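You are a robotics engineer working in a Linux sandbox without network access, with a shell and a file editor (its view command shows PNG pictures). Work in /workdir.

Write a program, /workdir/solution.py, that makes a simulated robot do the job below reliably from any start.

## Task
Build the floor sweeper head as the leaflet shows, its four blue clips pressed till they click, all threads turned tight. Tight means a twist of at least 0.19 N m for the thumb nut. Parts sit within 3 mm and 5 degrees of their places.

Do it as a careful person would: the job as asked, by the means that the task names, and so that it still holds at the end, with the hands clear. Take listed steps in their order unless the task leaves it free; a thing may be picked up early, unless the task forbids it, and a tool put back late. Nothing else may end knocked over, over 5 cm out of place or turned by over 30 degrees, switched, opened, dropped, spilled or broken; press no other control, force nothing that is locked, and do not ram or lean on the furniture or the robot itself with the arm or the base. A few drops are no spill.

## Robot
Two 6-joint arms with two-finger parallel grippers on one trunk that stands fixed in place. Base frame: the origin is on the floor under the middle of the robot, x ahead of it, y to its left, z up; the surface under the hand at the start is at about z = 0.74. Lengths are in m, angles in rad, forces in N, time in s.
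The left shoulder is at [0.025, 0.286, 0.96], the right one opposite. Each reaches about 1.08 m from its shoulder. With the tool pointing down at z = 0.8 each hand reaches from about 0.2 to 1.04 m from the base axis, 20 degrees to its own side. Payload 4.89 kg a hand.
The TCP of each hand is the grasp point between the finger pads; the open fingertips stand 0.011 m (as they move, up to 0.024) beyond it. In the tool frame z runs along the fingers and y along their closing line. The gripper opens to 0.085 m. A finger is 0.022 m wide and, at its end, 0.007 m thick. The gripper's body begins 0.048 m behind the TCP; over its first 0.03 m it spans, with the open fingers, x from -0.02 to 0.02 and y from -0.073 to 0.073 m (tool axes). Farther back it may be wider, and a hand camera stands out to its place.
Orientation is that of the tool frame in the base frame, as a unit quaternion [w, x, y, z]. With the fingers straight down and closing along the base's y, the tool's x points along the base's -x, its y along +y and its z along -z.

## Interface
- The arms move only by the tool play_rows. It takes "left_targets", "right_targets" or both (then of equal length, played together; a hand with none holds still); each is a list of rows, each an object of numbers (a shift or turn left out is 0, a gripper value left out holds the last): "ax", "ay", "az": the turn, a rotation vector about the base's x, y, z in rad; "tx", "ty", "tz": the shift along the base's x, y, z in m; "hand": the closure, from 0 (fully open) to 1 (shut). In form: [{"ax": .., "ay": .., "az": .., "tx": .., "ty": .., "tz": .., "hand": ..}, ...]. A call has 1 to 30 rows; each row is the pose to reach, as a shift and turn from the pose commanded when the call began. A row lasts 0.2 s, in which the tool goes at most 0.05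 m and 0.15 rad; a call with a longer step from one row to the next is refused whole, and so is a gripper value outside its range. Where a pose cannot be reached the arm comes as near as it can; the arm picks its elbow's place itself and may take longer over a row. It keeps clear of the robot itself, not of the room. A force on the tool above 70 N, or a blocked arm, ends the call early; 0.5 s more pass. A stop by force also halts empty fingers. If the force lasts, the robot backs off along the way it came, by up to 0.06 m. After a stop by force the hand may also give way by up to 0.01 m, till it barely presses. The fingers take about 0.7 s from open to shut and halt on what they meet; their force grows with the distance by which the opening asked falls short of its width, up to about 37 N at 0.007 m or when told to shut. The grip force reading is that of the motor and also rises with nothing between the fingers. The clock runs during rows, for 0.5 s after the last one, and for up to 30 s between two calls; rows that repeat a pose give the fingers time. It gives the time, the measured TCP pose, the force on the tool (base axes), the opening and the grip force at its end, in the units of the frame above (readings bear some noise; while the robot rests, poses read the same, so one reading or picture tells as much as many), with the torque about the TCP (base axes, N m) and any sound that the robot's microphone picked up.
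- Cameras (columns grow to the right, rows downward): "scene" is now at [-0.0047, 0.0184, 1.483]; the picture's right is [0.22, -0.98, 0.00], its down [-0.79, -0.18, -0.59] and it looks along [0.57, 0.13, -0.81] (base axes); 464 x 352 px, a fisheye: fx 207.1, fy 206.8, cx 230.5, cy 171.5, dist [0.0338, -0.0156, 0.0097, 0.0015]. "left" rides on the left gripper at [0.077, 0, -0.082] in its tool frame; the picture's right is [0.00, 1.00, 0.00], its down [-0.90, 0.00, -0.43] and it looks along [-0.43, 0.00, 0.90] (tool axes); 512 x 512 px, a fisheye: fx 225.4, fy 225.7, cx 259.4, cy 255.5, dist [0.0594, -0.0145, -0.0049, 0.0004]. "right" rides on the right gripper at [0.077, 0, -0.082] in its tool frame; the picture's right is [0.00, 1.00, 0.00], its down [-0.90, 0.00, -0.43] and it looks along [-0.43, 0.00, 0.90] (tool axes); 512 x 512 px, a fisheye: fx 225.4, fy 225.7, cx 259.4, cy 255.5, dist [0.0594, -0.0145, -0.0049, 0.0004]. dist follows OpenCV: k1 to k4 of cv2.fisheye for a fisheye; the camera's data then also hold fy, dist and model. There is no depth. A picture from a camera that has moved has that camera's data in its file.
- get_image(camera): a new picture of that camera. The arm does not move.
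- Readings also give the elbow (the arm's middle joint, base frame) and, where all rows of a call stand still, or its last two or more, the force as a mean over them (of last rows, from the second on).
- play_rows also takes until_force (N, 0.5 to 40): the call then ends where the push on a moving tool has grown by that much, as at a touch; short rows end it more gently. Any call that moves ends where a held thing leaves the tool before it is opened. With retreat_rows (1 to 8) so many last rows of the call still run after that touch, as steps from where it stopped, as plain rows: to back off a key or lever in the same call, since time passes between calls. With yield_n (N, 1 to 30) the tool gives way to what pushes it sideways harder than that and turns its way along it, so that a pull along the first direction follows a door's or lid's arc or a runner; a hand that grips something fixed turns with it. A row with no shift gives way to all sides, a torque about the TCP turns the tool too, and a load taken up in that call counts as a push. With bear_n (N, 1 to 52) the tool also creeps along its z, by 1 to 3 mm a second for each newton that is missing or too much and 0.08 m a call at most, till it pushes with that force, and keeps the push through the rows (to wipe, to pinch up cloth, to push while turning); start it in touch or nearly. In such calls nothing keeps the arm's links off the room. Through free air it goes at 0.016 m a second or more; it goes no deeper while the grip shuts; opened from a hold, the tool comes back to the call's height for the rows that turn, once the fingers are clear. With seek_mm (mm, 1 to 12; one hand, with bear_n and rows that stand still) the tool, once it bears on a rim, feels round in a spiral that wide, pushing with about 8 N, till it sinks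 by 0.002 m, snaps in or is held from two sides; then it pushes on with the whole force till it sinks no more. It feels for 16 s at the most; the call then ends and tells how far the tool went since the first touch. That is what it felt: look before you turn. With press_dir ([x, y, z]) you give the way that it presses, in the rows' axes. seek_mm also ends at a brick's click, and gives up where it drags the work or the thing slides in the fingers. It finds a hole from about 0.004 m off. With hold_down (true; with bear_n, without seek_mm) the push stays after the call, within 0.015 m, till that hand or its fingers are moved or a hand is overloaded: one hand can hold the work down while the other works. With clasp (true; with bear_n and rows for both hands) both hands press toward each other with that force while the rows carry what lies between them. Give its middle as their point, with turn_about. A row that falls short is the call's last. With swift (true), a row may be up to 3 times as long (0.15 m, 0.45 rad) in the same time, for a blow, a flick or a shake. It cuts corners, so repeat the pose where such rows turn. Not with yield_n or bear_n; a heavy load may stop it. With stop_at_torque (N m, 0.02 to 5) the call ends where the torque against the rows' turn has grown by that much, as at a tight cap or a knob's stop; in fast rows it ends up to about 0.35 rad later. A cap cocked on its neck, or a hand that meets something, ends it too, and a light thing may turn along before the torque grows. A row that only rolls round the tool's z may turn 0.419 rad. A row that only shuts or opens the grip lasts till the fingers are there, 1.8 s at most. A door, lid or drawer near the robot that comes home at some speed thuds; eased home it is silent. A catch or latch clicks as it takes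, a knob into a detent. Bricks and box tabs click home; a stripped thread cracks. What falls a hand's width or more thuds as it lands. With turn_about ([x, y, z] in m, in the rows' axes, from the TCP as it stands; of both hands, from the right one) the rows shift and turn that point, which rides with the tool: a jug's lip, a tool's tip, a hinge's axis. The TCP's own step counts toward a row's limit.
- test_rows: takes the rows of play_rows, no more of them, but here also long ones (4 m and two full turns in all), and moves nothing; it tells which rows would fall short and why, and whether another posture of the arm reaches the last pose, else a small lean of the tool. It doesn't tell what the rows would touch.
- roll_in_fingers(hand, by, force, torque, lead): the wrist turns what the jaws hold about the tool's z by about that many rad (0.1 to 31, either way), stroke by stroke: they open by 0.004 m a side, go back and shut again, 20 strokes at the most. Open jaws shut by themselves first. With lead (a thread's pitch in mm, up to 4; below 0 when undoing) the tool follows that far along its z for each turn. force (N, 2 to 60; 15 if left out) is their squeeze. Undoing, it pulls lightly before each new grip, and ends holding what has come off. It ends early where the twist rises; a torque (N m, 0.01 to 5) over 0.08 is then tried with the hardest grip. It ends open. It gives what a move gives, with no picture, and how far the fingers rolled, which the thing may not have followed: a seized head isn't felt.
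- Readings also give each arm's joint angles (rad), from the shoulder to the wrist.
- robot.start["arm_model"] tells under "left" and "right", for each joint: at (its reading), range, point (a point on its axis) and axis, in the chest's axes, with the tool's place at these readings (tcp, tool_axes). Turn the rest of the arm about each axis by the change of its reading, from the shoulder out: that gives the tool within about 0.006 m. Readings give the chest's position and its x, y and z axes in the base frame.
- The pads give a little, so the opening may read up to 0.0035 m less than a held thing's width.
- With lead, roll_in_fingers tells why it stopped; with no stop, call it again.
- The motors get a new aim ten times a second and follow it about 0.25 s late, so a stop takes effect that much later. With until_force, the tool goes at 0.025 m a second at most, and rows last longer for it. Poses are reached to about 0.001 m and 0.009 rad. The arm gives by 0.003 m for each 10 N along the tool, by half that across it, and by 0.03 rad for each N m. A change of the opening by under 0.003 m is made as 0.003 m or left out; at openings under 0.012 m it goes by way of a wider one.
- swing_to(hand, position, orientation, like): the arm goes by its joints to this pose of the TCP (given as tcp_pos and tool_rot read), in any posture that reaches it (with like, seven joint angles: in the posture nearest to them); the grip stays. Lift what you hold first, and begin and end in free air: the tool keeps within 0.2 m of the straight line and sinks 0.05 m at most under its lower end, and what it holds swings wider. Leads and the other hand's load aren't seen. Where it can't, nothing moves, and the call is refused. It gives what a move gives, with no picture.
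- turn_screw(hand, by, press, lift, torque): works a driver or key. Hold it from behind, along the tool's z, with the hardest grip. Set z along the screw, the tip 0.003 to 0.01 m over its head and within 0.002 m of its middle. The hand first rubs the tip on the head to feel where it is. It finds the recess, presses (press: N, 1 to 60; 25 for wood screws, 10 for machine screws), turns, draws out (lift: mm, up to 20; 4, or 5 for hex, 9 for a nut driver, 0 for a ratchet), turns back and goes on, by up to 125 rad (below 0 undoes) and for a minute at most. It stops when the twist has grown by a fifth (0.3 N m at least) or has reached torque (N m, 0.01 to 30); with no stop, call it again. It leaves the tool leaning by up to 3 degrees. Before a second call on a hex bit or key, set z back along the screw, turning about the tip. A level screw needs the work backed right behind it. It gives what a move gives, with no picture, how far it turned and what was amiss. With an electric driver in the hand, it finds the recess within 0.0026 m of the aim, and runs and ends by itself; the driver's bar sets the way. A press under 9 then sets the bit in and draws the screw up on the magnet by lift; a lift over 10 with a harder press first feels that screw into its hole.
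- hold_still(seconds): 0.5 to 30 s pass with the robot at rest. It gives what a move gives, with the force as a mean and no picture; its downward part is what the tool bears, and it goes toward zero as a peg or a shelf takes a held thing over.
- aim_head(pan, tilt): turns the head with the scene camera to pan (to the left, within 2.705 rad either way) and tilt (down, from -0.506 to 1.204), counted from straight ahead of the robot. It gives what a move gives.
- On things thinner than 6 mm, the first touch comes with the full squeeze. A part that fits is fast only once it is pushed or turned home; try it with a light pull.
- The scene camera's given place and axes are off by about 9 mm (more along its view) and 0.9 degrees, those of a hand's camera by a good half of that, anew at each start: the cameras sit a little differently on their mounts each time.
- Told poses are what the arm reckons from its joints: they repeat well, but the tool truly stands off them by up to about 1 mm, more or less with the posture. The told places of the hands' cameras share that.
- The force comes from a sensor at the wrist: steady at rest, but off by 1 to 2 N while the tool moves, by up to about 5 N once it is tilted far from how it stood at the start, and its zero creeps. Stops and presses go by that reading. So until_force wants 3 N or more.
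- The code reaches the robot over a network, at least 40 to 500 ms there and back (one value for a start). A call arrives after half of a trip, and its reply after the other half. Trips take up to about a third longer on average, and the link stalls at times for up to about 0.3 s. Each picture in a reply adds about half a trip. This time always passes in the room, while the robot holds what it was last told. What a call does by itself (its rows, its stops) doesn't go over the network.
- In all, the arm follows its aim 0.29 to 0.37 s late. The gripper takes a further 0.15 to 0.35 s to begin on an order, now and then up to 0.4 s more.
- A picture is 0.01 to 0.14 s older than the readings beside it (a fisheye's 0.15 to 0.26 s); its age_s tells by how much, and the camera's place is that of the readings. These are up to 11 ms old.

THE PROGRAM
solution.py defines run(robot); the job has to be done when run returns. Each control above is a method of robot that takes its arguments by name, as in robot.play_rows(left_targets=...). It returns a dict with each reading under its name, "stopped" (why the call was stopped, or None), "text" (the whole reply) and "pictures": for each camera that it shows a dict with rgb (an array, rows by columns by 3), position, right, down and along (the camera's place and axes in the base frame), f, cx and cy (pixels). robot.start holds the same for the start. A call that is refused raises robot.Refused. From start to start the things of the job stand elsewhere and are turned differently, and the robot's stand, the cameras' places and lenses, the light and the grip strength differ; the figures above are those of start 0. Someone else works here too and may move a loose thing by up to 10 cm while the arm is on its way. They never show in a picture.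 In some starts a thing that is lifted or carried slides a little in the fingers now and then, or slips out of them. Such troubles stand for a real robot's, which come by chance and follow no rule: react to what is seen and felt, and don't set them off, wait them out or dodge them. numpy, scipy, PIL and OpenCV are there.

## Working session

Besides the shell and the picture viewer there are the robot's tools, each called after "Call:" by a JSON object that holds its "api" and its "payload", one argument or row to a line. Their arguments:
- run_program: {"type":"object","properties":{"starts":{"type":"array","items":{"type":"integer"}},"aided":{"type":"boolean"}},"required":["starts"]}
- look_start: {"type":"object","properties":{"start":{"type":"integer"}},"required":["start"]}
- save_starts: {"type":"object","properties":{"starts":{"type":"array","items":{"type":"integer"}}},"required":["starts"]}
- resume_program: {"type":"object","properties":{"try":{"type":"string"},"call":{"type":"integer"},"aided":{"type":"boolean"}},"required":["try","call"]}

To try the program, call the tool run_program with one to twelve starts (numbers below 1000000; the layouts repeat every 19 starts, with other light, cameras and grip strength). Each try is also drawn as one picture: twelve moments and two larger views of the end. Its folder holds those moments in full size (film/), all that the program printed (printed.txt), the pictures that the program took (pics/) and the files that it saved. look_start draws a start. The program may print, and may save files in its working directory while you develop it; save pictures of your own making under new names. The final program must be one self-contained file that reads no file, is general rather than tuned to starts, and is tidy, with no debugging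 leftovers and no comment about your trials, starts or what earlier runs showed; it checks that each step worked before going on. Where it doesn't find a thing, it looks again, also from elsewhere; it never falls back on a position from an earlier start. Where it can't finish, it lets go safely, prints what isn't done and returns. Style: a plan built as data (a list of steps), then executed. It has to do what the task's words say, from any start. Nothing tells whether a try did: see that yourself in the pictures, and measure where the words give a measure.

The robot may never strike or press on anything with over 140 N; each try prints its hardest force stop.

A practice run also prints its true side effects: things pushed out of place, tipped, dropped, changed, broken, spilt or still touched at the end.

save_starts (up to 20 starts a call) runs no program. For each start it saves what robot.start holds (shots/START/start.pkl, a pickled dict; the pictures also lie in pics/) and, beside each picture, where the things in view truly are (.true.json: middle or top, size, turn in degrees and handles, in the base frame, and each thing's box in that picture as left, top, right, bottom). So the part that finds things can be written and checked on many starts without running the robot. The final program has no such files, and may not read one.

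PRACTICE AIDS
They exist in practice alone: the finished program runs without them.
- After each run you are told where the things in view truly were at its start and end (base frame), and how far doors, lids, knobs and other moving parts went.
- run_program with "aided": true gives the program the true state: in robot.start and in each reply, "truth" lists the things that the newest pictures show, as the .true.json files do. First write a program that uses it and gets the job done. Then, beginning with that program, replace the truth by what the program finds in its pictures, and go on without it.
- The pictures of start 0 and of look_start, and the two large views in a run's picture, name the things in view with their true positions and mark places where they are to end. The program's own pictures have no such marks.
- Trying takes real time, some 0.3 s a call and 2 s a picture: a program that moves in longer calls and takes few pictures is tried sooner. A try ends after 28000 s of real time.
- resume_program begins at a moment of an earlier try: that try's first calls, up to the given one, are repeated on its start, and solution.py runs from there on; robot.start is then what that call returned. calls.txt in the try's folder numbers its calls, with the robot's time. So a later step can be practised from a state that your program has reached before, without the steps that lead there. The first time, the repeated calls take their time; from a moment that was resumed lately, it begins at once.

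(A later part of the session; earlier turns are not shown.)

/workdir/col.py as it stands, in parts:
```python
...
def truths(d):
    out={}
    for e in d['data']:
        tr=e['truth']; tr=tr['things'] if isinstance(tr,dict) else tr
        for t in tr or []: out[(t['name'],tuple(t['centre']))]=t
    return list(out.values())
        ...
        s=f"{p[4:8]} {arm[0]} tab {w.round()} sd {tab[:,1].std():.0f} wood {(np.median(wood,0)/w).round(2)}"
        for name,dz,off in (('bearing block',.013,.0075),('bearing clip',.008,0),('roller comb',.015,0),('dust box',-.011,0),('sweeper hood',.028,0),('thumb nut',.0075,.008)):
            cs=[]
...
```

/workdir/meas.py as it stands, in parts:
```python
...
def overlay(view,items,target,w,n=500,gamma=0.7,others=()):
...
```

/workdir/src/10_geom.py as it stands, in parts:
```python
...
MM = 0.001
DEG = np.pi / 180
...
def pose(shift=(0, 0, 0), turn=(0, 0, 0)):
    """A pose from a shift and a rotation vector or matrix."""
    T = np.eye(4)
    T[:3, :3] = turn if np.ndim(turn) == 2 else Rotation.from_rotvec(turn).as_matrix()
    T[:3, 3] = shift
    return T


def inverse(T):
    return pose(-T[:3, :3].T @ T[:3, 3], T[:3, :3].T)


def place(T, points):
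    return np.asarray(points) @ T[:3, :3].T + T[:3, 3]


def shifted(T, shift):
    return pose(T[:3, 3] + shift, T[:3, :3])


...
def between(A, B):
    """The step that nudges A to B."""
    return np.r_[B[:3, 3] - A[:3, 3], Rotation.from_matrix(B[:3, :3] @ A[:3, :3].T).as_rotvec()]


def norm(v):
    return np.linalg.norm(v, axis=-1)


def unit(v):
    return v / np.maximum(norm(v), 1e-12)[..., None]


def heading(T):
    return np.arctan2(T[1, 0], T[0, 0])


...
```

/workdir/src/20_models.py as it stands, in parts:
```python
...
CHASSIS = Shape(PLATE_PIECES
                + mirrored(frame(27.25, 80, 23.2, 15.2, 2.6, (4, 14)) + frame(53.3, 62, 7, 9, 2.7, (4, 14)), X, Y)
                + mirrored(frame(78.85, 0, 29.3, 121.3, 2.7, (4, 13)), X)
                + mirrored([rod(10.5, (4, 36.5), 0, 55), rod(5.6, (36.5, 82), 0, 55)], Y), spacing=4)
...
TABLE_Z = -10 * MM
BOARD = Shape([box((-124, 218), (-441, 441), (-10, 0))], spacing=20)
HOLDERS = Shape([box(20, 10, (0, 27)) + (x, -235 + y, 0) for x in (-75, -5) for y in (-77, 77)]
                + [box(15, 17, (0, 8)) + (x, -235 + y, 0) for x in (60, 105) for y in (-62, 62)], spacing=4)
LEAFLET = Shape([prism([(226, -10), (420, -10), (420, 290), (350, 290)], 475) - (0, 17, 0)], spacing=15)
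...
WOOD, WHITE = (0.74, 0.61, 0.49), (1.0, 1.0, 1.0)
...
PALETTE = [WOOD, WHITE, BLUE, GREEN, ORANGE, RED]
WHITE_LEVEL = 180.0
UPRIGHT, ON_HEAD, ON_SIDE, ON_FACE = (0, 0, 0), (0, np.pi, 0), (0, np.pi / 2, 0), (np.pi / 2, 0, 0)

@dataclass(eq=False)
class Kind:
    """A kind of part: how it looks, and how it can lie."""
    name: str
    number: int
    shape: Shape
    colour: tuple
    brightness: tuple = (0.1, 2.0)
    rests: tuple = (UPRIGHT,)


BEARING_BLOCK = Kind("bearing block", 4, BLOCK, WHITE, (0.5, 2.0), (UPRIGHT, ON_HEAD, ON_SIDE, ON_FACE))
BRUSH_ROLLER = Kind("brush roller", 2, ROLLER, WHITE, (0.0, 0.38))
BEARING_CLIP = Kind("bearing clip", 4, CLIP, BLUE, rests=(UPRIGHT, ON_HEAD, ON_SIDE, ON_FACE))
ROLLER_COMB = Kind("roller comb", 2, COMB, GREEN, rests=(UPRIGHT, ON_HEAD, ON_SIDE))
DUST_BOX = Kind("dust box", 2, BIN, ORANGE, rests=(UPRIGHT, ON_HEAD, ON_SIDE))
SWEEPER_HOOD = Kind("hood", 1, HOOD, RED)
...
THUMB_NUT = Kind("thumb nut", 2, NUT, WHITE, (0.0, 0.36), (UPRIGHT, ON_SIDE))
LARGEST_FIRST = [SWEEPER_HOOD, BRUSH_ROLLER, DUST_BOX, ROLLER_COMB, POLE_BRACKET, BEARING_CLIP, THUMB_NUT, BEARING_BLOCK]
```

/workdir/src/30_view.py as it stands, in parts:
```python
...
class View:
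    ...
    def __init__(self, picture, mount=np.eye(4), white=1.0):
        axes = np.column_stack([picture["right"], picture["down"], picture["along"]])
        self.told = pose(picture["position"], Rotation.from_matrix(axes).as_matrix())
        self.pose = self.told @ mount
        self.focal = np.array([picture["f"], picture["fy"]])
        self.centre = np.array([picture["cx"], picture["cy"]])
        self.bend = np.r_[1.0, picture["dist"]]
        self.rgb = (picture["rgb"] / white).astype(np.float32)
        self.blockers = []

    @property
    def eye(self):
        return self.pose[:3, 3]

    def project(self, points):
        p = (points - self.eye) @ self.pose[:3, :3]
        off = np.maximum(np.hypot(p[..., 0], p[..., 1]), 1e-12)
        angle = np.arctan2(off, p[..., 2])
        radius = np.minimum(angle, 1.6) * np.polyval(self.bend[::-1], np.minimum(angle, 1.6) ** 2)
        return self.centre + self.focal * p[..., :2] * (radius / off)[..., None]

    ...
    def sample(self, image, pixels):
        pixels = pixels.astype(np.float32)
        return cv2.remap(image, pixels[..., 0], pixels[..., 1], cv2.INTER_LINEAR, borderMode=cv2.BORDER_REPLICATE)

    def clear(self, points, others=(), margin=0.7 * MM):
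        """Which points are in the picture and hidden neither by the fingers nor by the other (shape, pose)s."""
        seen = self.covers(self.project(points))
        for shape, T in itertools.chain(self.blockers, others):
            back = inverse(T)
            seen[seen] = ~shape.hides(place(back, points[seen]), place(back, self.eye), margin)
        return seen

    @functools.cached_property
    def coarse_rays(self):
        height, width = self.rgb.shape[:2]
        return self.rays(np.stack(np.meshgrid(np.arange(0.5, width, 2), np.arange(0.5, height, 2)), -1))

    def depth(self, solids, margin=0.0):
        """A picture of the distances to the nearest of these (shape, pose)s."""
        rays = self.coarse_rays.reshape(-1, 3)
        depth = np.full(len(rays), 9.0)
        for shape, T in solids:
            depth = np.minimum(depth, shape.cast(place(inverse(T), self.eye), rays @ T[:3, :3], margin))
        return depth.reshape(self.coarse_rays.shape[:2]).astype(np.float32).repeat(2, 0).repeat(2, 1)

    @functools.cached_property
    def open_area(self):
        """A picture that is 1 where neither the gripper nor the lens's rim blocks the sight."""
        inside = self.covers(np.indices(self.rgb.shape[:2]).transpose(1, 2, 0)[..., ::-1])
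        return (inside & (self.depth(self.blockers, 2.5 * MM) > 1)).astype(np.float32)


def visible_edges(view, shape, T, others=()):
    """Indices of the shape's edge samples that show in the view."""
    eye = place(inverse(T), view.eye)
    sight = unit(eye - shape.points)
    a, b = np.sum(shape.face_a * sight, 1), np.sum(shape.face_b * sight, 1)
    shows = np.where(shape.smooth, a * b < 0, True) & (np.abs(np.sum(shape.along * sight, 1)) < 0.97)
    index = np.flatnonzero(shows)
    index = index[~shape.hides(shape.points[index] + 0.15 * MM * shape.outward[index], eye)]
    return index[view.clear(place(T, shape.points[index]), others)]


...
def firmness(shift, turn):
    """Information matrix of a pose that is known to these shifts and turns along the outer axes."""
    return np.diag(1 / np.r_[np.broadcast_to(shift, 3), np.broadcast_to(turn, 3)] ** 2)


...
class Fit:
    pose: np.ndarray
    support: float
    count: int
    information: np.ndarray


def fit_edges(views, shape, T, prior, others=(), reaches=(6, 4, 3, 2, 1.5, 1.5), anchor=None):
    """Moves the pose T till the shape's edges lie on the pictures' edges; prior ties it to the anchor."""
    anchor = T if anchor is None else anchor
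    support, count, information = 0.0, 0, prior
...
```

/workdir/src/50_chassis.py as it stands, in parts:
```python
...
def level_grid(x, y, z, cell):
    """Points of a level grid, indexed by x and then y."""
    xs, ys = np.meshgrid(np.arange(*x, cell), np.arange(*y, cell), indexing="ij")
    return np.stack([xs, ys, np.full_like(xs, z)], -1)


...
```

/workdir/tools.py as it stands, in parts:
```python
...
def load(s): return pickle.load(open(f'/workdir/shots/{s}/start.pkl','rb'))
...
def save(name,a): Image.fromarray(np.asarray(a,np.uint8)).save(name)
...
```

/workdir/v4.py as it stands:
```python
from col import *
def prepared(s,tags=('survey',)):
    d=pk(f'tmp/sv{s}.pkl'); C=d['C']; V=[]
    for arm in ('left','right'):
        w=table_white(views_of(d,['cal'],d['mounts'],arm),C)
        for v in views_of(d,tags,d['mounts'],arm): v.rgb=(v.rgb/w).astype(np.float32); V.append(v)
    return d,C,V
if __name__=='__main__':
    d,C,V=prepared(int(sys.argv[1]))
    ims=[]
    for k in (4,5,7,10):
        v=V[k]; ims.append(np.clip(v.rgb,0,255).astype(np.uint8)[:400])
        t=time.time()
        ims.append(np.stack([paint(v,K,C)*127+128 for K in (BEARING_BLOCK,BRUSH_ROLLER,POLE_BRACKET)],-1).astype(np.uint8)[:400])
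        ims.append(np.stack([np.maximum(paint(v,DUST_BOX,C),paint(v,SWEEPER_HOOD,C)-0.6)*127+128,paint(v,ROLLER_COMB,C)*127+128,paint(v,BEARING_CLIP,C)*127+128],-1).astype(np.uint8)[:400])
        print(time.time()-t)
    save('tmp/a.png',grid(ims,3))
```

```bash
cd /workdir && sed -i 's/^BOARD = .*/BOARD = Shape([box((-115, 215), 880, (-10, 0))], spacing=20)/' src/20_models.py && python - <<'EOF'
s=open('/workdir/src/20_models.py').read()
s=s.replace('''BEARING_BLOCK = Kind(''','''@dataclass(eq=False)
class Thing:
    kind: Kind
    pose: np.ndarray

    @property
    def solid(self):
        return self.kind.shape, self.pose

    @property
    def middle(self):
        return place(self.pose, self.kind.shape.middle)


BASE = Kind("chassis", 1, CHASSIS, WHITE, (0.0, 0.62))
BEARING_BLOCK = Kind(''')
open('/workdir/src/20_models.py','w').write(s)
s=open('/workdir/src/30_view.py').read()
s=s.replace('''def visible_edges(''','''    @functools.cached_property
    def shades(self):
        """For each pixel, the nearest hue of the palette and the brightness relative to the table's."""
        rgb = cv2.GaussianBlur(self.rgb, (0, 0), 0.7) / WHITE_LEVEL
        hue, light = (rgb @ unit(np.array(PALETTE, np.float32)).T).argmax(2), rgb.max(2)
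        hue[(light < 0.1) | (light < 0.33) & (hue == PALETTE.index(WOOD))] = PALETTE.index(WHITE)
        return hue, light

    def shows(self, kind):
        """Where the picture has the kind's colour."""
        hue, light = self.shades
        return (hue == PALETTE.index(kind.colour)) & (light >= kind.brightness[0]) & (light <= kind.brightness[1])


def visible_edges(''').replace("astype(np.float32)\n\n\n    @functools.cached_property\n    def shades","astype(np.float32)\n\n    @functools.cached_property\n    def shades")
open('/workdir/src/30_view.py','w').write(s)
EOF
cat > src/55_find.py <<'EOF'


# ---------------------------------------------------------------- finding loose parts

def table_white(views, chassis):
    """The colour cast of the table in front of the board in these views."""
    points = place(chassis, level_grid((-0.2, -0.14), (-0.2, 0.2), TABLE_Z, 0.01).reshape(-1, 3))
    colours = [view.sample(view.rgb, view.project(points)[None])[0][view.clear(points)] for view in views]
    return np.median(np.vstack(colours), 0) / WHITE_LEVEL


@functools.lru_cache(maxsize=None)
def probes(kind, rest):
    """The pose that rests the kind on z = 0 with its middle on the z axis, points inside it and points beside it."""
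    shape, turn = kind.shape, pose(turn=rest)
    T = shifted(turn, -np.r_[place(turn, shape.middle)[:2], place(turn, shape.corners)[:, 2].min()])
    cloud = np.random.default_rng(0).uniform(shape.low - 8 * MM, shape.high + 8 * MM, (20000, 3))
    distance, cloud = shape.distance(cloud), place(T, cloud)
    return T, cloud[distance < 0][:90], cloud[(distance > 3 * MM) & (distance < 8 * MM) & (cloud[:, 2] > 0)][:110]


def placements(kind, grid, filled, cell, levels):
    """(score, rest, pose) for the placements of the kind that match the filled voxels best, the best first."""
    rim = int((kind.shape.radius + 15 * MM) / cell) + 1
    padded = np.pad(filled, ((rim, rim), (rim, rim), (0, 2 * rim)), constant_values=-0.5)
    strides, values = np.array(padded.strides) // padded.itemsize, padded.ravel()
    spots = np.argwhere(ndimage.maximum_filter(filled.max(2), 3) > 0.25)
    origins = ((spots + rim) @ strides[:2])[:, None]
    found = []
    for rest, level in itertools.product(kind.rests if len(spots) else (), levels):
        T, inside, beside = probes(kind, rest)
        sweep = np.pi if rest in (UPRIGHT, ON_HEAD) else 2 * np.pi
        for yaw in np.arange(0, sweep, min(15 * DEG, 1.5 * cell / kind.shape.radius)):
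            turn = pose(Z * (level - grid[0, 0, 0, 2]), Z * yaw)
            inner, outer = (np.round(place(turn, points) / cell).astype(int) for points in (inside, beside))
            inner[:, 2], outer[:, 2] = inner[:, 2].clip(0), outer[:, 2].clip(0)
            scores = values[origins + inner @ strides].mean(1)
            good = np.flatnonzero(scores > 0.1)
            if len(good):
                scores = scores[good] - 0.6 * values[origins[good] + outer @ strides].mean(1)
                x, y, _ = grid[(*spots[good[scores.argmax()]], 0)]
                found.append((scores.max(), rest, pose((x, y, level), Z * yaw) @ T))
    return sorted(found, key=lambda item: -item[0])


def fit_part(views, kind, T, others, reaches=(5, 4, 3, 2, 1.5, 1.5)):
    """Fits a part that lies about at T, in the nearest views that show it."""
    middle = place(T, kind.shape.middle)
    others = [(shape, P) for shape, P in others if shape.distance(place(inverse(P), middle)[None])[0] < 0.15]
    corners = place(T, kind.shape.points[::9])
    views = sorted(views, key=lambda view: -view.clear(corners, others).mean() / norm(view.eye - middle) ** 2)[:4]
    return fit_edges(views, kind.shape, T, firmness((5 * MM, 5 * MM, MM), (2 * DEG, 2 * DEG, 8 * DEG)), others, reaches)


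class Search:
    """Finds parts in a set of views, each against what is already known to be there."""

    def __init__(self, views, chassis, known):
        self.views, self.chassis = views, chassis
        self.solids = [(HOLDERS, chassis), (LEAFLET, chassis)]
        self.depths = [view.depth(self.solids) for view in views]
        self.explained = [np.zeros(view.rgb.shape[:2], bool) for view in views]
        self.table = [self.bare_table(view) for view in views]
        for thing in known:
            self.add(thing)

    def bare_table(self, view):
        light = view.shades[1]
        usual = cv2.medianBlur(np.clip(light * 150, 0, 255).astype(np.uint8), 61) / 150
        board = cv2.erode((view.depth([(BOARD, self.chassis)]) < 1).astype(np.uint8), np.ones((5, 5)))
        return (board == 0) & (light > 0.88 * usual)

    def add(self, thing):
        self.solids.append(thing.solid)
        for view, depth, explained in zip(self.views, self.depths, self.explained):
            own = view.depth([thing.solid], 1.5 * MM)
            explained |= (own < 1) & view.shows(thing.kind)
            np.minimum(depth, own, out=depth)

    def filled(self, kind, voxels):
        """For each voxel, how far the views that see it agree that it has the kind's colour, from -1 to 1."""
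        total, weights = 0.0, 0.3
        flat = voxels.reshape(len(voxels), -1, 3)
        for view, depth, explained, table in zip(self.views, self.depths, self.explained, self.table):
            if norm(flat[::4, ::4] - view.eye).min() < 0.42:
                shows = view.shows(kind)
                votes = np.where(shows, ~explained & ~(table & (kind.colour == WHITE)), -1).astype(np.float32)
                pixels, distance = view.project(flat), norm(flat - view.eye)
                weight = view.sample(view.open_area, pixels) * (distance < view.sample(depth, pixels))
                weight *= (0.25 / distance) ** 3
                total, weights = total + weight * view.sample(votes, pixels), weights + weight
        return np.broadcast_to(total / weights, flat.shape[:2]).reshape(voxels.shape[:-1])

    def voxels(self, x, y, z, cell):
        heights = self.chassis[2, 3] + np.arange(*z, cell)
        return np.stack([level_grid(x, y, height, cell) for height in heights], 2)

    def patches(self, kind, x, y, levels):
        """Ranges of x and y round the patches of the kind's colour."""
        cell = 5 * MM
        grid = self.voxels(x, y, (min(levels) + 7 * MM, max(levels) + 19 * MM), cell)[:, :, ::2]
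        hits = self.filled(kind, grid).max(2) > 0.25
        labels, _ = ndimage.label(ndimage.binary_dilation(hits, iterations=2))
        return [(grid[piece][[0, -1], 0, 0, 0], grid[piece][0, [0, -1], 0, 1]) for piece in ndimage.find_objects(labels)
                if hits[piece].sum() * cell >= kind.shape.radius]

    def best_in(self, kind, x, y, levels):
        """The likeliest part within the ranges, with its merit, or None."""
        cell = 6 * MM if kind is SWEEPER_HOOD else 2.5 * MM
        top = max(place(probes(kind, rest)[0], kind.shape.corners)[:, 2].max() for rest in kind.rests)
        grid = self.voxels(x, y, (min(levels) + MM, max(levels) + top + 9 * MM), cell)
        guesses = placements(kind, grid, self.filled(kind, grid), cell, self.chassis[2, 3] + np.array(levels))
        if not guesses or guesses[0][0] < 0.45:
            return None
        tried, spot = [], place(guesses[0][2], kind.shape.middle)
        for score, rest, T in guesses:
            rivals = [between(P, T) for other, P in tried if other == rest]
            fresh = all(norm(step[:3]) > 6 * MM or norm(step[3:]) > 20 * DEG for step in rivals)
            near = norm(place(T, kind.shape.middle) - spot) < 0.6 * kind.shape.radius + 5 * MM
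            if fresh and near and len(rivals) < 4 and score > 0.7 * guesses[0][0]:
                tried.append((rest, T))
        fits = [fit_part(self.views, kind, T, self.solids) for _, T in tried]
        fit = max(fits, key=lambda fit: fit.count * (fit.support - 0.2))
        LOG.append((kind.name, round(guesses[0][0], 2), sorted([(round(f.count * (f.support - 0.2)), round(f.support, 2), kind.rests.index(r)) for f, (r, _) in zip(fits, tried)])[::-1], fit.pose))
        return (Thing(kind, fit.pose), guesses[0][0] * fit.support) if fit.support > 0.2 else None

    def find(self, kind, number, x, y, levels=(TABLE_Z, 0.0)):
        """Up to number parts of the kind within the ranges of x and y; they count as known from then on."""
        patches = self.patches(kind, x, y, levels)
        bests = [self.best_in(kind, *patch, levels) for patch in patches]
        found = []
        while len(found) < number and any(bests):
            i = max(range(len(bests)), key=lambda i: bests[i][1] if bests[i] else 0)
            found.append(bests[i][0])
            self.add(found[-1])
            bests[i] = self.best_in(kind, *patches[i], levels) if len(found) < number else None
        return found
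LOG = []
EOF
cat > t_find.py <<'EOF'
from v4 import *
import tools
NAME={'hood':'sweeper hood'}
def compare(things,T):
    for th in things:
        c=[t for t in T if t['name']==NAME.get(th.kind.name,th.kind.name)]
        cs=place(th.pose,th.kind.shape.corners); mid=th.middle
        t=min(c,key=lambda t:norm(mid-t['centre'])) if c else None
        tilt=np.degrees(np.arccos(th.pose[2,2])); log=[l for l in LOG if l[3] is th.pose][0]
        if t is None: print('  ??',th.kind.name,mid.round(3),round(tilt),log[1:3]); continue
        dy=(np.degrees(heading(th.pose))-t['yaw']-90+90)%180-90
        e=(mid-t['centre'])*1000
        bad=norm(e)>2.5 or (abs(tilt-t['tilt'])>4 and th.kind is not BRUSH_ROLLER) or (abs(dy)>3 and th.kind is not THUMB_NUT and t['tilt']<20)
        margin=[l for l in log[2] if l[2]!=log[2][0][2]]
        if bad or VERB or (margin and margin[0][0]>0.8*log[2][0][0]): print('  !!' if bad else '    ',th.kind.name,e.round(1),'yaw',round(dy,1),'tilt',round(tilt),t['tilt'],log[1],log[2][:4])
VERB=len(sys.argv)==2
if __name__=='__main__':
  for s in map(int,sys.argv[1:]):
    d,C,V=prepared(s); t0=time.time(); LOG.clear()
    S=Search(V,C,[Thing(BASE,C)]); things=[]; ts=[]
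    for K in LARGEST_FIRST:
        t=time.time(); f=S.find(K,K.number,C[0,3]+np.array([-0.26,0.33]),C[1,3]+np.array([-0.58,0.6])); things+=f; ts.append(round(time.time()-t,1))
        if len(f)<K.number: print('  MISSING',K.name,[l[1:3] for l in LOG if l[0]==K.name])
    print(s,round(time.time()-t0,1),ts,'rejected',[(l[0],l[1],l[2][0]) for l in LOG if not any(l[3] is th.pose for th in things)])
    compare(things,truths(d))
    pickle.dump([(t.kind.name,t.pose) for t in things],open(f'tmp/things{s}.pkl','wb'))
EOF
python t_find.py 13
```

```text
13 23.4 [2.5, 1.1, 2.0, 0.9, 2.7, 4.1, 1.1, 7.7] rejected [('pole bracket', 0.46, (22, 0.22, 0)), ('bearing block', 0.46, (-4, 0.19, 2)), ('bearing block', 0.54, (-8, 0.1, 2)), ('bearing block', 0.56, (25, 0.25, 3)), ('bearing block', 0.45, (-9, 0.17, 3)), ('bearing block', 0.57, (-9, 0.18, 3))]
  !! hood [22.4  7.9 -0.4] yaw 0.2 tilt 0 0 0.73 [(150, 0.31, 0), (147, 0.31, 0), (-175, 0.06, 0), (-178, 0.06, 0)]
     brush roller [ 0.   0.5 -0.1] yaw 0.2 tilt 1 11 0.92 [(217, 0.53, 0), (217, 0.53, 0), (108, 0.38, 0), (107, 0.38, 0)]
     brush roller [-0.3  1.6 -1.3] yaw 0.4 tilt 0 11 0.91 [(185, 0.53, 0), (184, 0.53, 0), (113, 0.41, 0), (105, 0.39, 0)]
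     dust box [-0.5  1.3  0.2] yaw -0.1 tilt 0 0 0.81 [(484, 0.62, 0), (300, 0.54, 2), (257, 0.61, 1), (183, 0.41, 2)]
     dust box [-0.7  1.   0.9] yaw -0.3 tilt 0 0 0.81 [(383, 0.51, 0), (383, 0.51, 0), (283, 0.47, 2), (245, 0.4, 0)]
     roller comb [ 0.1  0.7 -0.7] yaw -61.0 tilt 90 90 0.93 [(515, 0.62, 2), (452, 0.56, 2), (326, 0.47, 2), (60, 0.27, 0)]
  !! roller comb [-1.3  1.2 -2.1] yaw 0.4 tilt 2 5 0.87 [(203, 0.41, 0)]
  !! pole bracket [-11.9   0.8   2.1] yaw -0.1 tilt 1 0 0.63 [(130, 0.32, 0), (-18, 0.18, 0)]
     bearing clip [-0.8  1.4  0.3] yaw -0.4 tilt 0 0 1.03 [(263, 0.67, 0), (262, 0.67, 0), (262, 0.67, 0), (179, 0.4, 3)]
     bearing clip [ 0.5  0.8 -0.2] yaw -0.2 tilt 2 0 1.14 [(206, 0.61, 0), (205, 0.61, 0), (205, 0.6, 0), (124, 0.36, 3)]
     bearing clip [-0.6  1.8  0.2] yaw 0.6 tilt 1 0 0.96 [(258, 0.69, 0), (257, 0.69, 0), (255, 0.68, 0), (178, 0.42, 3)]
     bearing clip [0.6 0.7 0.1] yaw -0.5 tilt 1 0 1.07 [(193, 0.61, 0), (193, 0.61, 0), (127, 0.44, 3), (127, 0.43, 3)]
     thumb nut [ 0.4  1.4 -0.1] yaw -80.8 tilt 0 0 1.1 [(182, 0.62, 0), (181, 0.61, 0), (180, 0.61, 0), (180, 0.61, 0)]
  !! thumb nut [ 92.7 130.8   0.2] yaw -78.8 tilt 1 0 0.99 [(176, 0.61, 0), (176, 0.61, 0), (175, 0.61, 0), (175, 0.61, 0)]
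     bearing block [0.1 0.6 0.6] yaw 1.0 tilt 1 0 0.97 [(333, 0.67, 0), (312, 0.65, 0), (311, 0.65, 0), (310, 0.65, 0)]
     bearing block [0.2 0.9 0.4] yaw 0.4 tilt 1 0 0.81 [(279, 0.6, 0), (279, 0.6, 0), (278, 0.6, 0), (173, 0.54, 1)]
     bearing block [-0.   0.4 -0.3] yaw -0.3 tilt 1 0 0.56 [(181, 0.56, 0), (180, 0.55, 0), (114, 0.49, 1), (87, 0.38, 2)]
  !! bearing block [  36.2 -585.9    0.3] yaw 71.5 tilt 2 0 0.62 [(43, 0.26, 0), (36, 0.25, 0), (35, 0.26, 2), (29, 0.26, 2)]
```

```bash
cd /workdir && python - <<'EOF'
s=open('/workdir/src/55_find.py').read()
s=s.replace('''def fit_part(views, kind, T, others, reaches=(5, 4, 3, 2, 1.5, 1.5)):
    """Fits a part that lies about at T, in the nearest views that show it."""
    middle = place(T, kind.shape.middle)
    others = [(shape, P) for shape, P in others if shape.distance(place(inverse(P), middle)[None])[0] < 0.15]
    corners = place(T, kind.shape.points[::9])
    views = sorted(views, key=lambda view: -view.clear(corners, others).mean() / norm(view.eye - middle) ** 2)[:4]
    return fit_edges(views, kind.shape, T, firmness((5 * MM, 5 * MM, MM), (2 * DEG, 2 * DEG, 8 * DEG)), others, reaches)
''','''def fit_part(views, shape, guesses, others):
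    """The best fit of a part from these guesses, in the nearest views that show it."""
    middle, outline = place(guesses[0], shape.middle), place(guesses[0], shape.points[::9])
    others = [(solid, T) for solid, T in others if solid.distance(place(inverse(T), middle)[None])[0] < 0.15]
    views = sorted(views, key=lambda view: -view.clear(outline, others).mean() / norm(view.eye - middle) ** 2)[:4]
    prior = firmness((5 * MM, 5 * MM, MM), (2 * DEG, 2 * DEG, 8 * DEG))

    def best(starts):
        fits = [fit_edges(views, shape, T, prior, others, (5, 4, 3, 2, 1.5, 1.5)) for T in starts]
        LAST.append(sorted([(round(f.evidence), round(f.support, 2), int(np.abs(f.pose[2, :3]).argmax() * np.sign(f.pose[2,2]+0.5))) for f in fits])[::-1])
        return max(fits, key=lambda fit: fit.evidence)

    fit = best(guesses)
    long_axes = np.eye(3)[shape.high - shape.low > 0.1]
    for _ in range(3):
        slides = [pose(axis * far * MM) for axis in long_axes for far in (-14, -6, 6, 14)]
        fit, before = best([fit.pose] + [fit.pose @ slide for slide in slides]), fit
        if fit.evidence < before.evidence + 0.03 * fit.count:
            break
    return fit
''')
s=s.replace('''        fits = [fit_part(self.views, kind, T, self.solids) for _, T in tried]
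        fit = max(fits, key=lambda fit: fit.count * (fit.support - 0.2))
        LOG.append((kind.name, round(guesses[0][0], 2), sorted([(round(f.count * (f.support - 0.2)), round(f.support, 2), kind.rests.index(r)) for f, (r, _) in zip(fits, tried)])[::-1], fit.pose))
        return (Thing(kind, fit.pose), guesses[0][0] * fit.support) if fit.support > 0.2 else None
''','''        LAST.clear()
        fit = fit_part(self.views, kind.shape, [T for _, T in tried], self.solids)
        LOG.append((kind.name, round(guesses[0][0], 2), LAST[0], fit.pose, round(fit.support,2)))
        return (Thing(kind, fit.pose), guesses[0][0] * fit.support) if fit.support > 0.28 else None
''').replace("LOG = []","LOG = []\nLAST = []")
s=s.replace('''    cloud = np.random.default_rng(0).uniform(shape.low - 8 * MM, shape.high + 8 * MM, (20000, 3))
    distance, cloud = shape.distance(cloud), place(T, cloud)
    return T, cloud[distance < 0][:90], cloud[(distance > 3 * MM) & (distance < 8 * MM) & (cloud[:, 2] > 0)][:110]
''','''    shell, count = max(8 * MM, 0.12 * shape.radius), int(80 + shape.radius / MM)
    cloud = np.random.default_rng(0).uniform(shape.low - shell, shape.high + shell, (20000, 3))
    distance, cloud = shape.distance(cloud), place(T, cloud)
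    return T, cloud[distance < 0][:count], cloud[(distance > 3 * MM) & (distance < shell) & (cloud[:, 2] > 0)][:count]
''').replace("rim = int((kind.shape.radius + 15 * MM) / cell) + 1","rim = int((1.2 * kind.shape.radius + 12 * MM) / cell) + 1")
open('/workdir/src/55_find.py','w').write(s)
s=open('/workdir/src/30_view.py').read()
s=s.replace('''    information: np.ndarray
''','''    information: np.ndarray

    @property
    def evidence(self):
        return self.count * (self.support - 0.2)
''')
open('/workdir/src/30_view.py','w').write(s)
s=open('/workdir/t_find.py').read()
s=s.replace("log[1],log[2][:4])","log[1],log[4],log[2][:3])").replace("(l[0],l[1],l[2][0]) for","(l[0][-5:],l[1],l[4]) for")
s=s.replace("if bad or VERB or","if th.kind is THUMB_NUT and norm(e)>20: print('    nut not in truth',log[1],log[4]); continue\n        if bad or VERB or log[1]*log[4]<0.3 or")
open('/workdir/t_find.py','w').write(s)
EOF
export OMP_NUM_THREADS=1 OPENBLAS_NUM_THREADS=1; (python t_find.py 0 1 3 4 8 > tmp/o1.txt &  python t_find.py 9 11 13 14 17 > tmp/o2.txt; wait); cat tmp/o1.txt tmp/o2.txt
```

```text
0 28.1 [3.4, 1.6, 2.9, 1.5, 4.0, 5.7, 1.9, 5.4] rejected [('block', 0.57, 0.19)]
  !! brush roller [ 1.1  0.5 -2.3] yaw -0.2 tilt 0 11 0.94 0.6 [(227, 0.59, 2), (227, 0.59, 2), (170, 0.49, 2)]
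     dust box [-0.3  0.1  0.6] yaw -0.2 tilt 2 0 0.73 0.47 [(325, 0.47, 2), (325, 0.47, 2), (261, 0.45, 0)]
  !! bearing block [-0.4 -0.2 -0.4] yaw 1.2 tilt 178 0 0.66 0.53 [(115, 0.52, -2), (72, 0.36, 0), (57, 0.31, 2)]
1 30.3 [3.2, 1.8, 4.1, 1.8, 4.1, 3.6, 1.4, 8.7] rejected [('acket', 0.45, 0.19), ('block', 0.58, 0.44), ('block', 0.53, 0.3), ('block', 0.53, 0.21), ('block', 0.59, 0.18), ('block', 0.56, 0.29)]
    nut not in truth 1.08 0.59
3 23.8 [2.5, 1.7, 3.0, 1.6, 4.0, 3.2, 1.2, 5.4] rejected [('b nut', 0.47, 0.41), ('block', 0.5, 0.18), ('block', 0.63, 0.23), ('block', 0.76, 0.61)]
4 24.7 [2.9, 1.5, 3.0, 1.9, 3.1, 4.3, 1.3, 5.5] rejected [('block', 0.71, 0.58), ('block', 0.47, 0.16)]
  !! brush roller [ 0.6  1.2 -2.4] yaw -0.0 tilt 1 11 1.04 0.61 [(218, 0.61, 2), (210, 0.58, 2), (105, 0.4, 2)]
8 27.3 [3.5, 2.2, 4.2, 1.6, 3.7, 3.9, 1.2, 5.5] rejected [('block', 0.53, 0.46), ('block', 0.46, 0.18), ('block', 0.47, 0.2)]
9 26.2 [3.1, 1.9, 2.8, 2.0, 2.6, 4.0, 1.3, 6.6] rejected [('b nut', 0.49, 0.09), ('block', 0.5, 0.43), ('block', 0.45, 0.18)]
  MISSING pole bracket [(0.57, [(55, 0.26, 2), (-21, 0.18, 2), (-32, 0.15, 0), (-48, 0.13, 0), (-79, 0.12, 2), (-85, 0.11, 2), (-85, 0.09, 0), (-85, 0.09, 0)])]
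11 27.2 [2.7, 1.6, 2.9, 2.5, 3.5, 4.3, 1.0, 7.3] rejected [('acket', 0.57, 0.28), ('block', 0.97, 0.38), ('block', 0.63, 0.26), ('block', 0.69, 0.26), ('block', 0.61, 0.21)]
13 27.1 [3.3, 2.2, 4.1, 3.0, 3.4, 3.4, 1.1, 5.1] rejected [('b nut', 0.47, 0.43), ('block', 0.62, 0.26), ('block', 0.51, 0.09), ('block', 0.56, 0.16)]
    nut not in truth 1.0 0.61
     bearing block [-0.3  0.3  0.4] yaw -0.8 tilt 1 0 0.48 0.53 [(237, 0.53, 2), (237, 0.52, 2), (231, 0.52, 2)]
14 29.4 [3.2, 2.3, 3.1, 2.4, 3.6, 4.2, 1.7, 7.6] rejected [('b nut', 0.48, 0.35), ('block', 0.58, 0.27), ('block', 0.6, 0.25), ('block', 0.47, 0.19), ('block', 0.51, 0.13), ('block', 0.46, 0.18)]
  !! brush roller [ 1.   2.2 -0.9] yaw 0.0 tilt 1 11 1.0 0.68 [(272, 0.68, 2), (243, 0.62, 2), (124, 0.43, 2)]
  !! brush roller [ 1.1  2.2 -0.6] yaw 0.0 tilt 0 11 0.97 0.62 [(276, 0.62, 2), (271, 0.61, 2), (101, 0.37, 2)]
    nut not in truth 0.81 0.6
17 29.1 [3.3, 2.1, 4.6, 2.3, 3.7, 4.3, 1.0, 6.0] rejected [('block', 0.73, 0.55), ('block', 0.52, 0.19), ('block', 0.49, 0.24)]
  !! brush roller [ 0.1  0.1 -2.7] yaw 0.3 tilt 1 11 1.02 0.53 [(186, 0.53, 2), (173, 0.51, 2), (129, 0.43, 2)]
```

```bash
cd /workdir && cat > v6.py <<'EOF'
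from t_find import *
ims=[]
for s,name in [(3,'block'),(4,'block'),(17,'block'),(1,'block'),(8,'block'),(11,'bracket'),(3,'nut')]:
    d,C,V=prepared(s); LOG.clear()
    kinds={k.name:k for k in LARGEST_FIRST}
    known=[Thing(kinds[n],T) for n,T in pk(f'tmp/things{s}.pkl') if name not in n and (name!='bracket' or 'block' not in n)]
    S=Search(V,C,[Thing(BASE,C)]+known); K=[k for k in LARGEST_FIRST if name in k.name][0]
    f=S.find(K,K.number,C[0,3]+np.array([-0.26,0.33]),C[1,3]+np.array([-0.58,0.6]))
    l=max([l for l in LOG if not any(l[3] is th.pose for th in f)],key=lambda l:l[1]*l[4])
    P=place(l[3],K.shape.middle); print(s,l[1],l[4],(P-C[:3,3]).round(3))
    vs=sorted([v for v in V if v.clear(P[None])[0]],key=lambda v:norm(v.eye-P))
    ims+=[overlay(v,[(K.shape,l[3])],P,max(0.1,2.4*K.shape.radius),300) for v in (vs*2)[:2]]
save('tmp/a.png',grid(ims,5))
EOF
python v6.py
```

```text
3 0.76 0.61 [-0.105  0.298  0.013]
4 0.71 0.58 [-0.053  0.253  0.014]
17 0.73 0.55 [-0.114  0.173  0.013]
1 0.58 0.44 [-0.121 -0.407  0.001]
8 0.53 0.46 [-0.121  0.408  0.003]
11 0.57 0.28 [-0.061  0.23   0.025]
3 0.47 0.41 [-0.07  -0.266  0.003]
```

View /workdir/tmp/a.png

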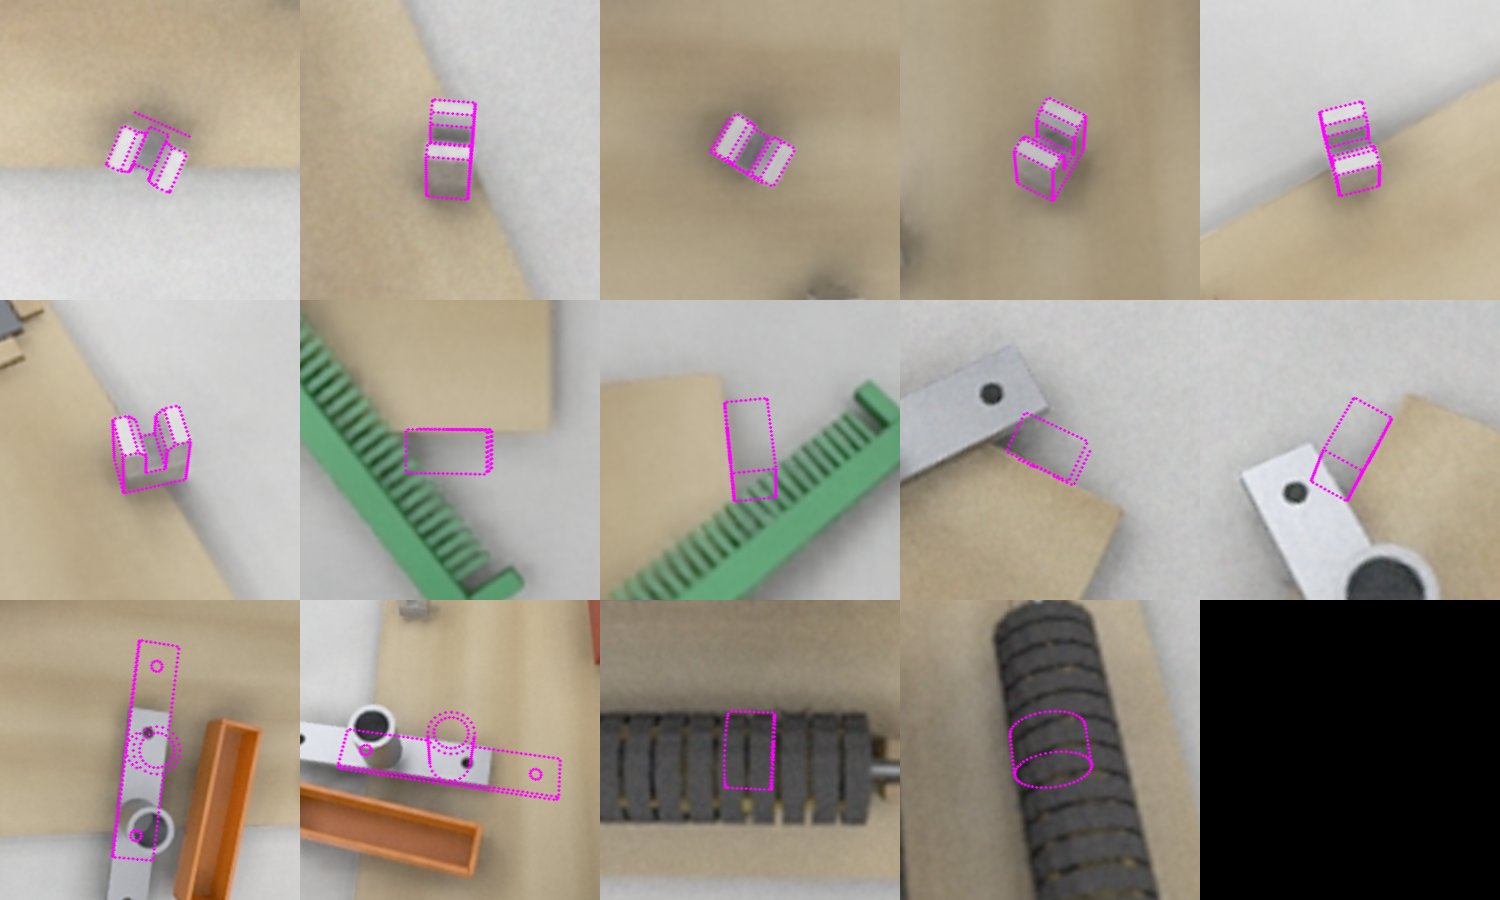

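```bash
cd /workdir && grep -h -i -m3 -B1 -A3 "commanded pose" runs/00[1-4]*/printed.txt | cut -c1-700 | head -30; python - <<'EOF'
import pickle
d=pickle.load(open('/workdir/tmp/sv8.pkl','rb')); p=d['data'][3]['pic']; print({k:v for k,v in p.items() if k!='rgb'})
s=pickle.load(open('/workdir/shots/0/start.pkl','rb')); print(s.keys()); print(s['arm_model']['left'])
EOF
```

```text
move left [0.6   0.35  0.785] err [-0.1 -0.4  0.2] 0.43 stop None F [0.2, 0.6, 0.7] t 52.2 []
rel {'tz': -0.018000000000000002} 9 {'until_force': 3} -> d [  0.1   0.1 -11.2] [0. 0. 0.] z 0.774 F [0.7, -0.2, 0.8] None stop stopped in row 8 (left hand): the force on the tool changed by as much as was asked; the commanded pose now lies on the row's line, as far along as the tool got dt 2.2
t: 54.4
left_tcp_pos: [0.6, 0.3497, 0.774]
left_tool_rot: [0.001, 0.003, 1.0, -0.002]
--
head pan, tilt: [0.068, 0.862]
stopped in row 8 (left hand): the force on the tool changed by as much as was asked; the commanded pose now lies on the row's line, as far along as the tool got
rel {'tx': 0.0} 2 {} -> d [0.  0.  0.1] [0. 0. 0.] z 0.7741 F [0.6, 0.0, 0.2] [0.45, -0.07, 0.39] stop None dt 1.1
rel {'tx': 0.0} 2 {} -> d [0. 0. 0.] [0. 0. 0.] z 0.7741 F [0.5, -0.2, 0.2] [0.43, -0.08, 0.28] stop None dt 1.2
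rel {'tz': -0.001} 3 {} -> d [ 0.   0.  -0.1] [0. 0. 0.] z 0.774 F [0.2, -0.1, 2.6] [0.07, -0.06, 2.74] stop None dt 1.3
--
rel {'tz': 0.01} 1 {} -> d [0.1 0.  9.9] [0. 0. 0.] z 0.7869 F [-0.2, -0.5, 0.1] None stop None dt 1.0
rel {'tz': -0.02} 1 {'until_force': 3} -> d [  0.1   0.1 -13. ] [0. 0. 0.] z 0.7739 F [0.4, -0.8, 2.0] None stop stopped in row 1 (left hand): the force on the tool changed by as much as was asked; the commanded pose now lies on the row's line, as far along as the tool got dt 1.6
rel {'tx': 0.0} 2 {} -> d [0. 0. 0.] [0. 0. 0.] z 0.7739 F [0.5, -0.2, 1.0] [0.59, -0.25, 1.1] stop None dt 1.2
rel {'tz': 0.01} 1 {} -> d [-0.1  0.  10.2] [0. 0. 0.] z 0.7841 F [-0.3, 0.7, -0.6] None stop None dt 0.9
rel {'tz': -0.02} 20 {'until_force': 3} -> d [ -0.2  -0.1 -10.1] [0. 0. 0.] z 0.774 F [0.8, -0.1, 1.5] None stop stopped in row 12 (left hand): the force on the tool changed by as much as was asked; the commanded pose now lies on the row's line, as far along as the tool got dt 3.1
{'position': array([0.5245, 0.2082, 0.9224]), 'right': array([0.953 , 0.303 , 0.0013]), 'down': array([ 0.1712, -0.5421,  0.8227]), 'along': array([ 0.25  , -0.7838, -0.5684]), 'f': 225.4, 'cx': 259.4, 'cy': 255.5, 'fy': 225.7, 'dist': array([ 0.0594, -0.0145, -0.0049,  0.0004]), 'model': 'fisheye', 'age_s': 0.239}
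dict_keys(['stopped', 'text', 't', 'left_tcp_pos', 'left_tool_rot', 'left_force', 'left_moment', 'left_finger_gap', 'left_grip_force', 'left_joint angles', 'left_elbow', 'right_tcp_pos', 'right_tool_rot', 'right_force', 'right_moment', 'right_finger_gap', 'right_grip_force', 'right_joint angles', 'right_elbow', 'chest position', 'chest axes', 'head pan, tilt', 'pictures', 'arm_model'])
{'at': [0.25499, 0.12741, 0.0, 1.73905, 1.86785, 1.57027, 0.25534], 'range': [[-2.96706, 2.96706], [-1.65806, 1.95477], [0.0, 0.0], [0.03491, 2.86234], [-1.15192, 4.76475], [-2.96706, 2.96706], [-3.05433, 3.05433]], 'point': [[0.06, 0.42, 0.0], [0.0252, 0.2865, 0.0], [0.0252, 0.2865, 0.0], [0.1105, 0.3996, 0.4216], [0.4734, 0.305, 0.3073], [0.4413, 0.1821, 0.3073], [0.5382, 0.1568, 0.2075]], 'axis': [[0.0, 0.0, -1.0], [0.2523, 0.9677, 0.0], [0.0, 0.0, 0.0], [0.2523, 0.9677, 0.0], [-0.2523, -0.9677, 0.0], [0.9677, -0.2523, 0.0014], [-0.0013, 0.0009, 1.0]], 'slides': [False, False, False, False, False, False, False], 'tcp': [0.5384, 0.1567, 0.0654], 'tool_axes': [[-1.0, -0.0004, -0.0013], [-0.0004, 1.0, -0.0009], [0.0013, -0.0009, -1.0]]}
```

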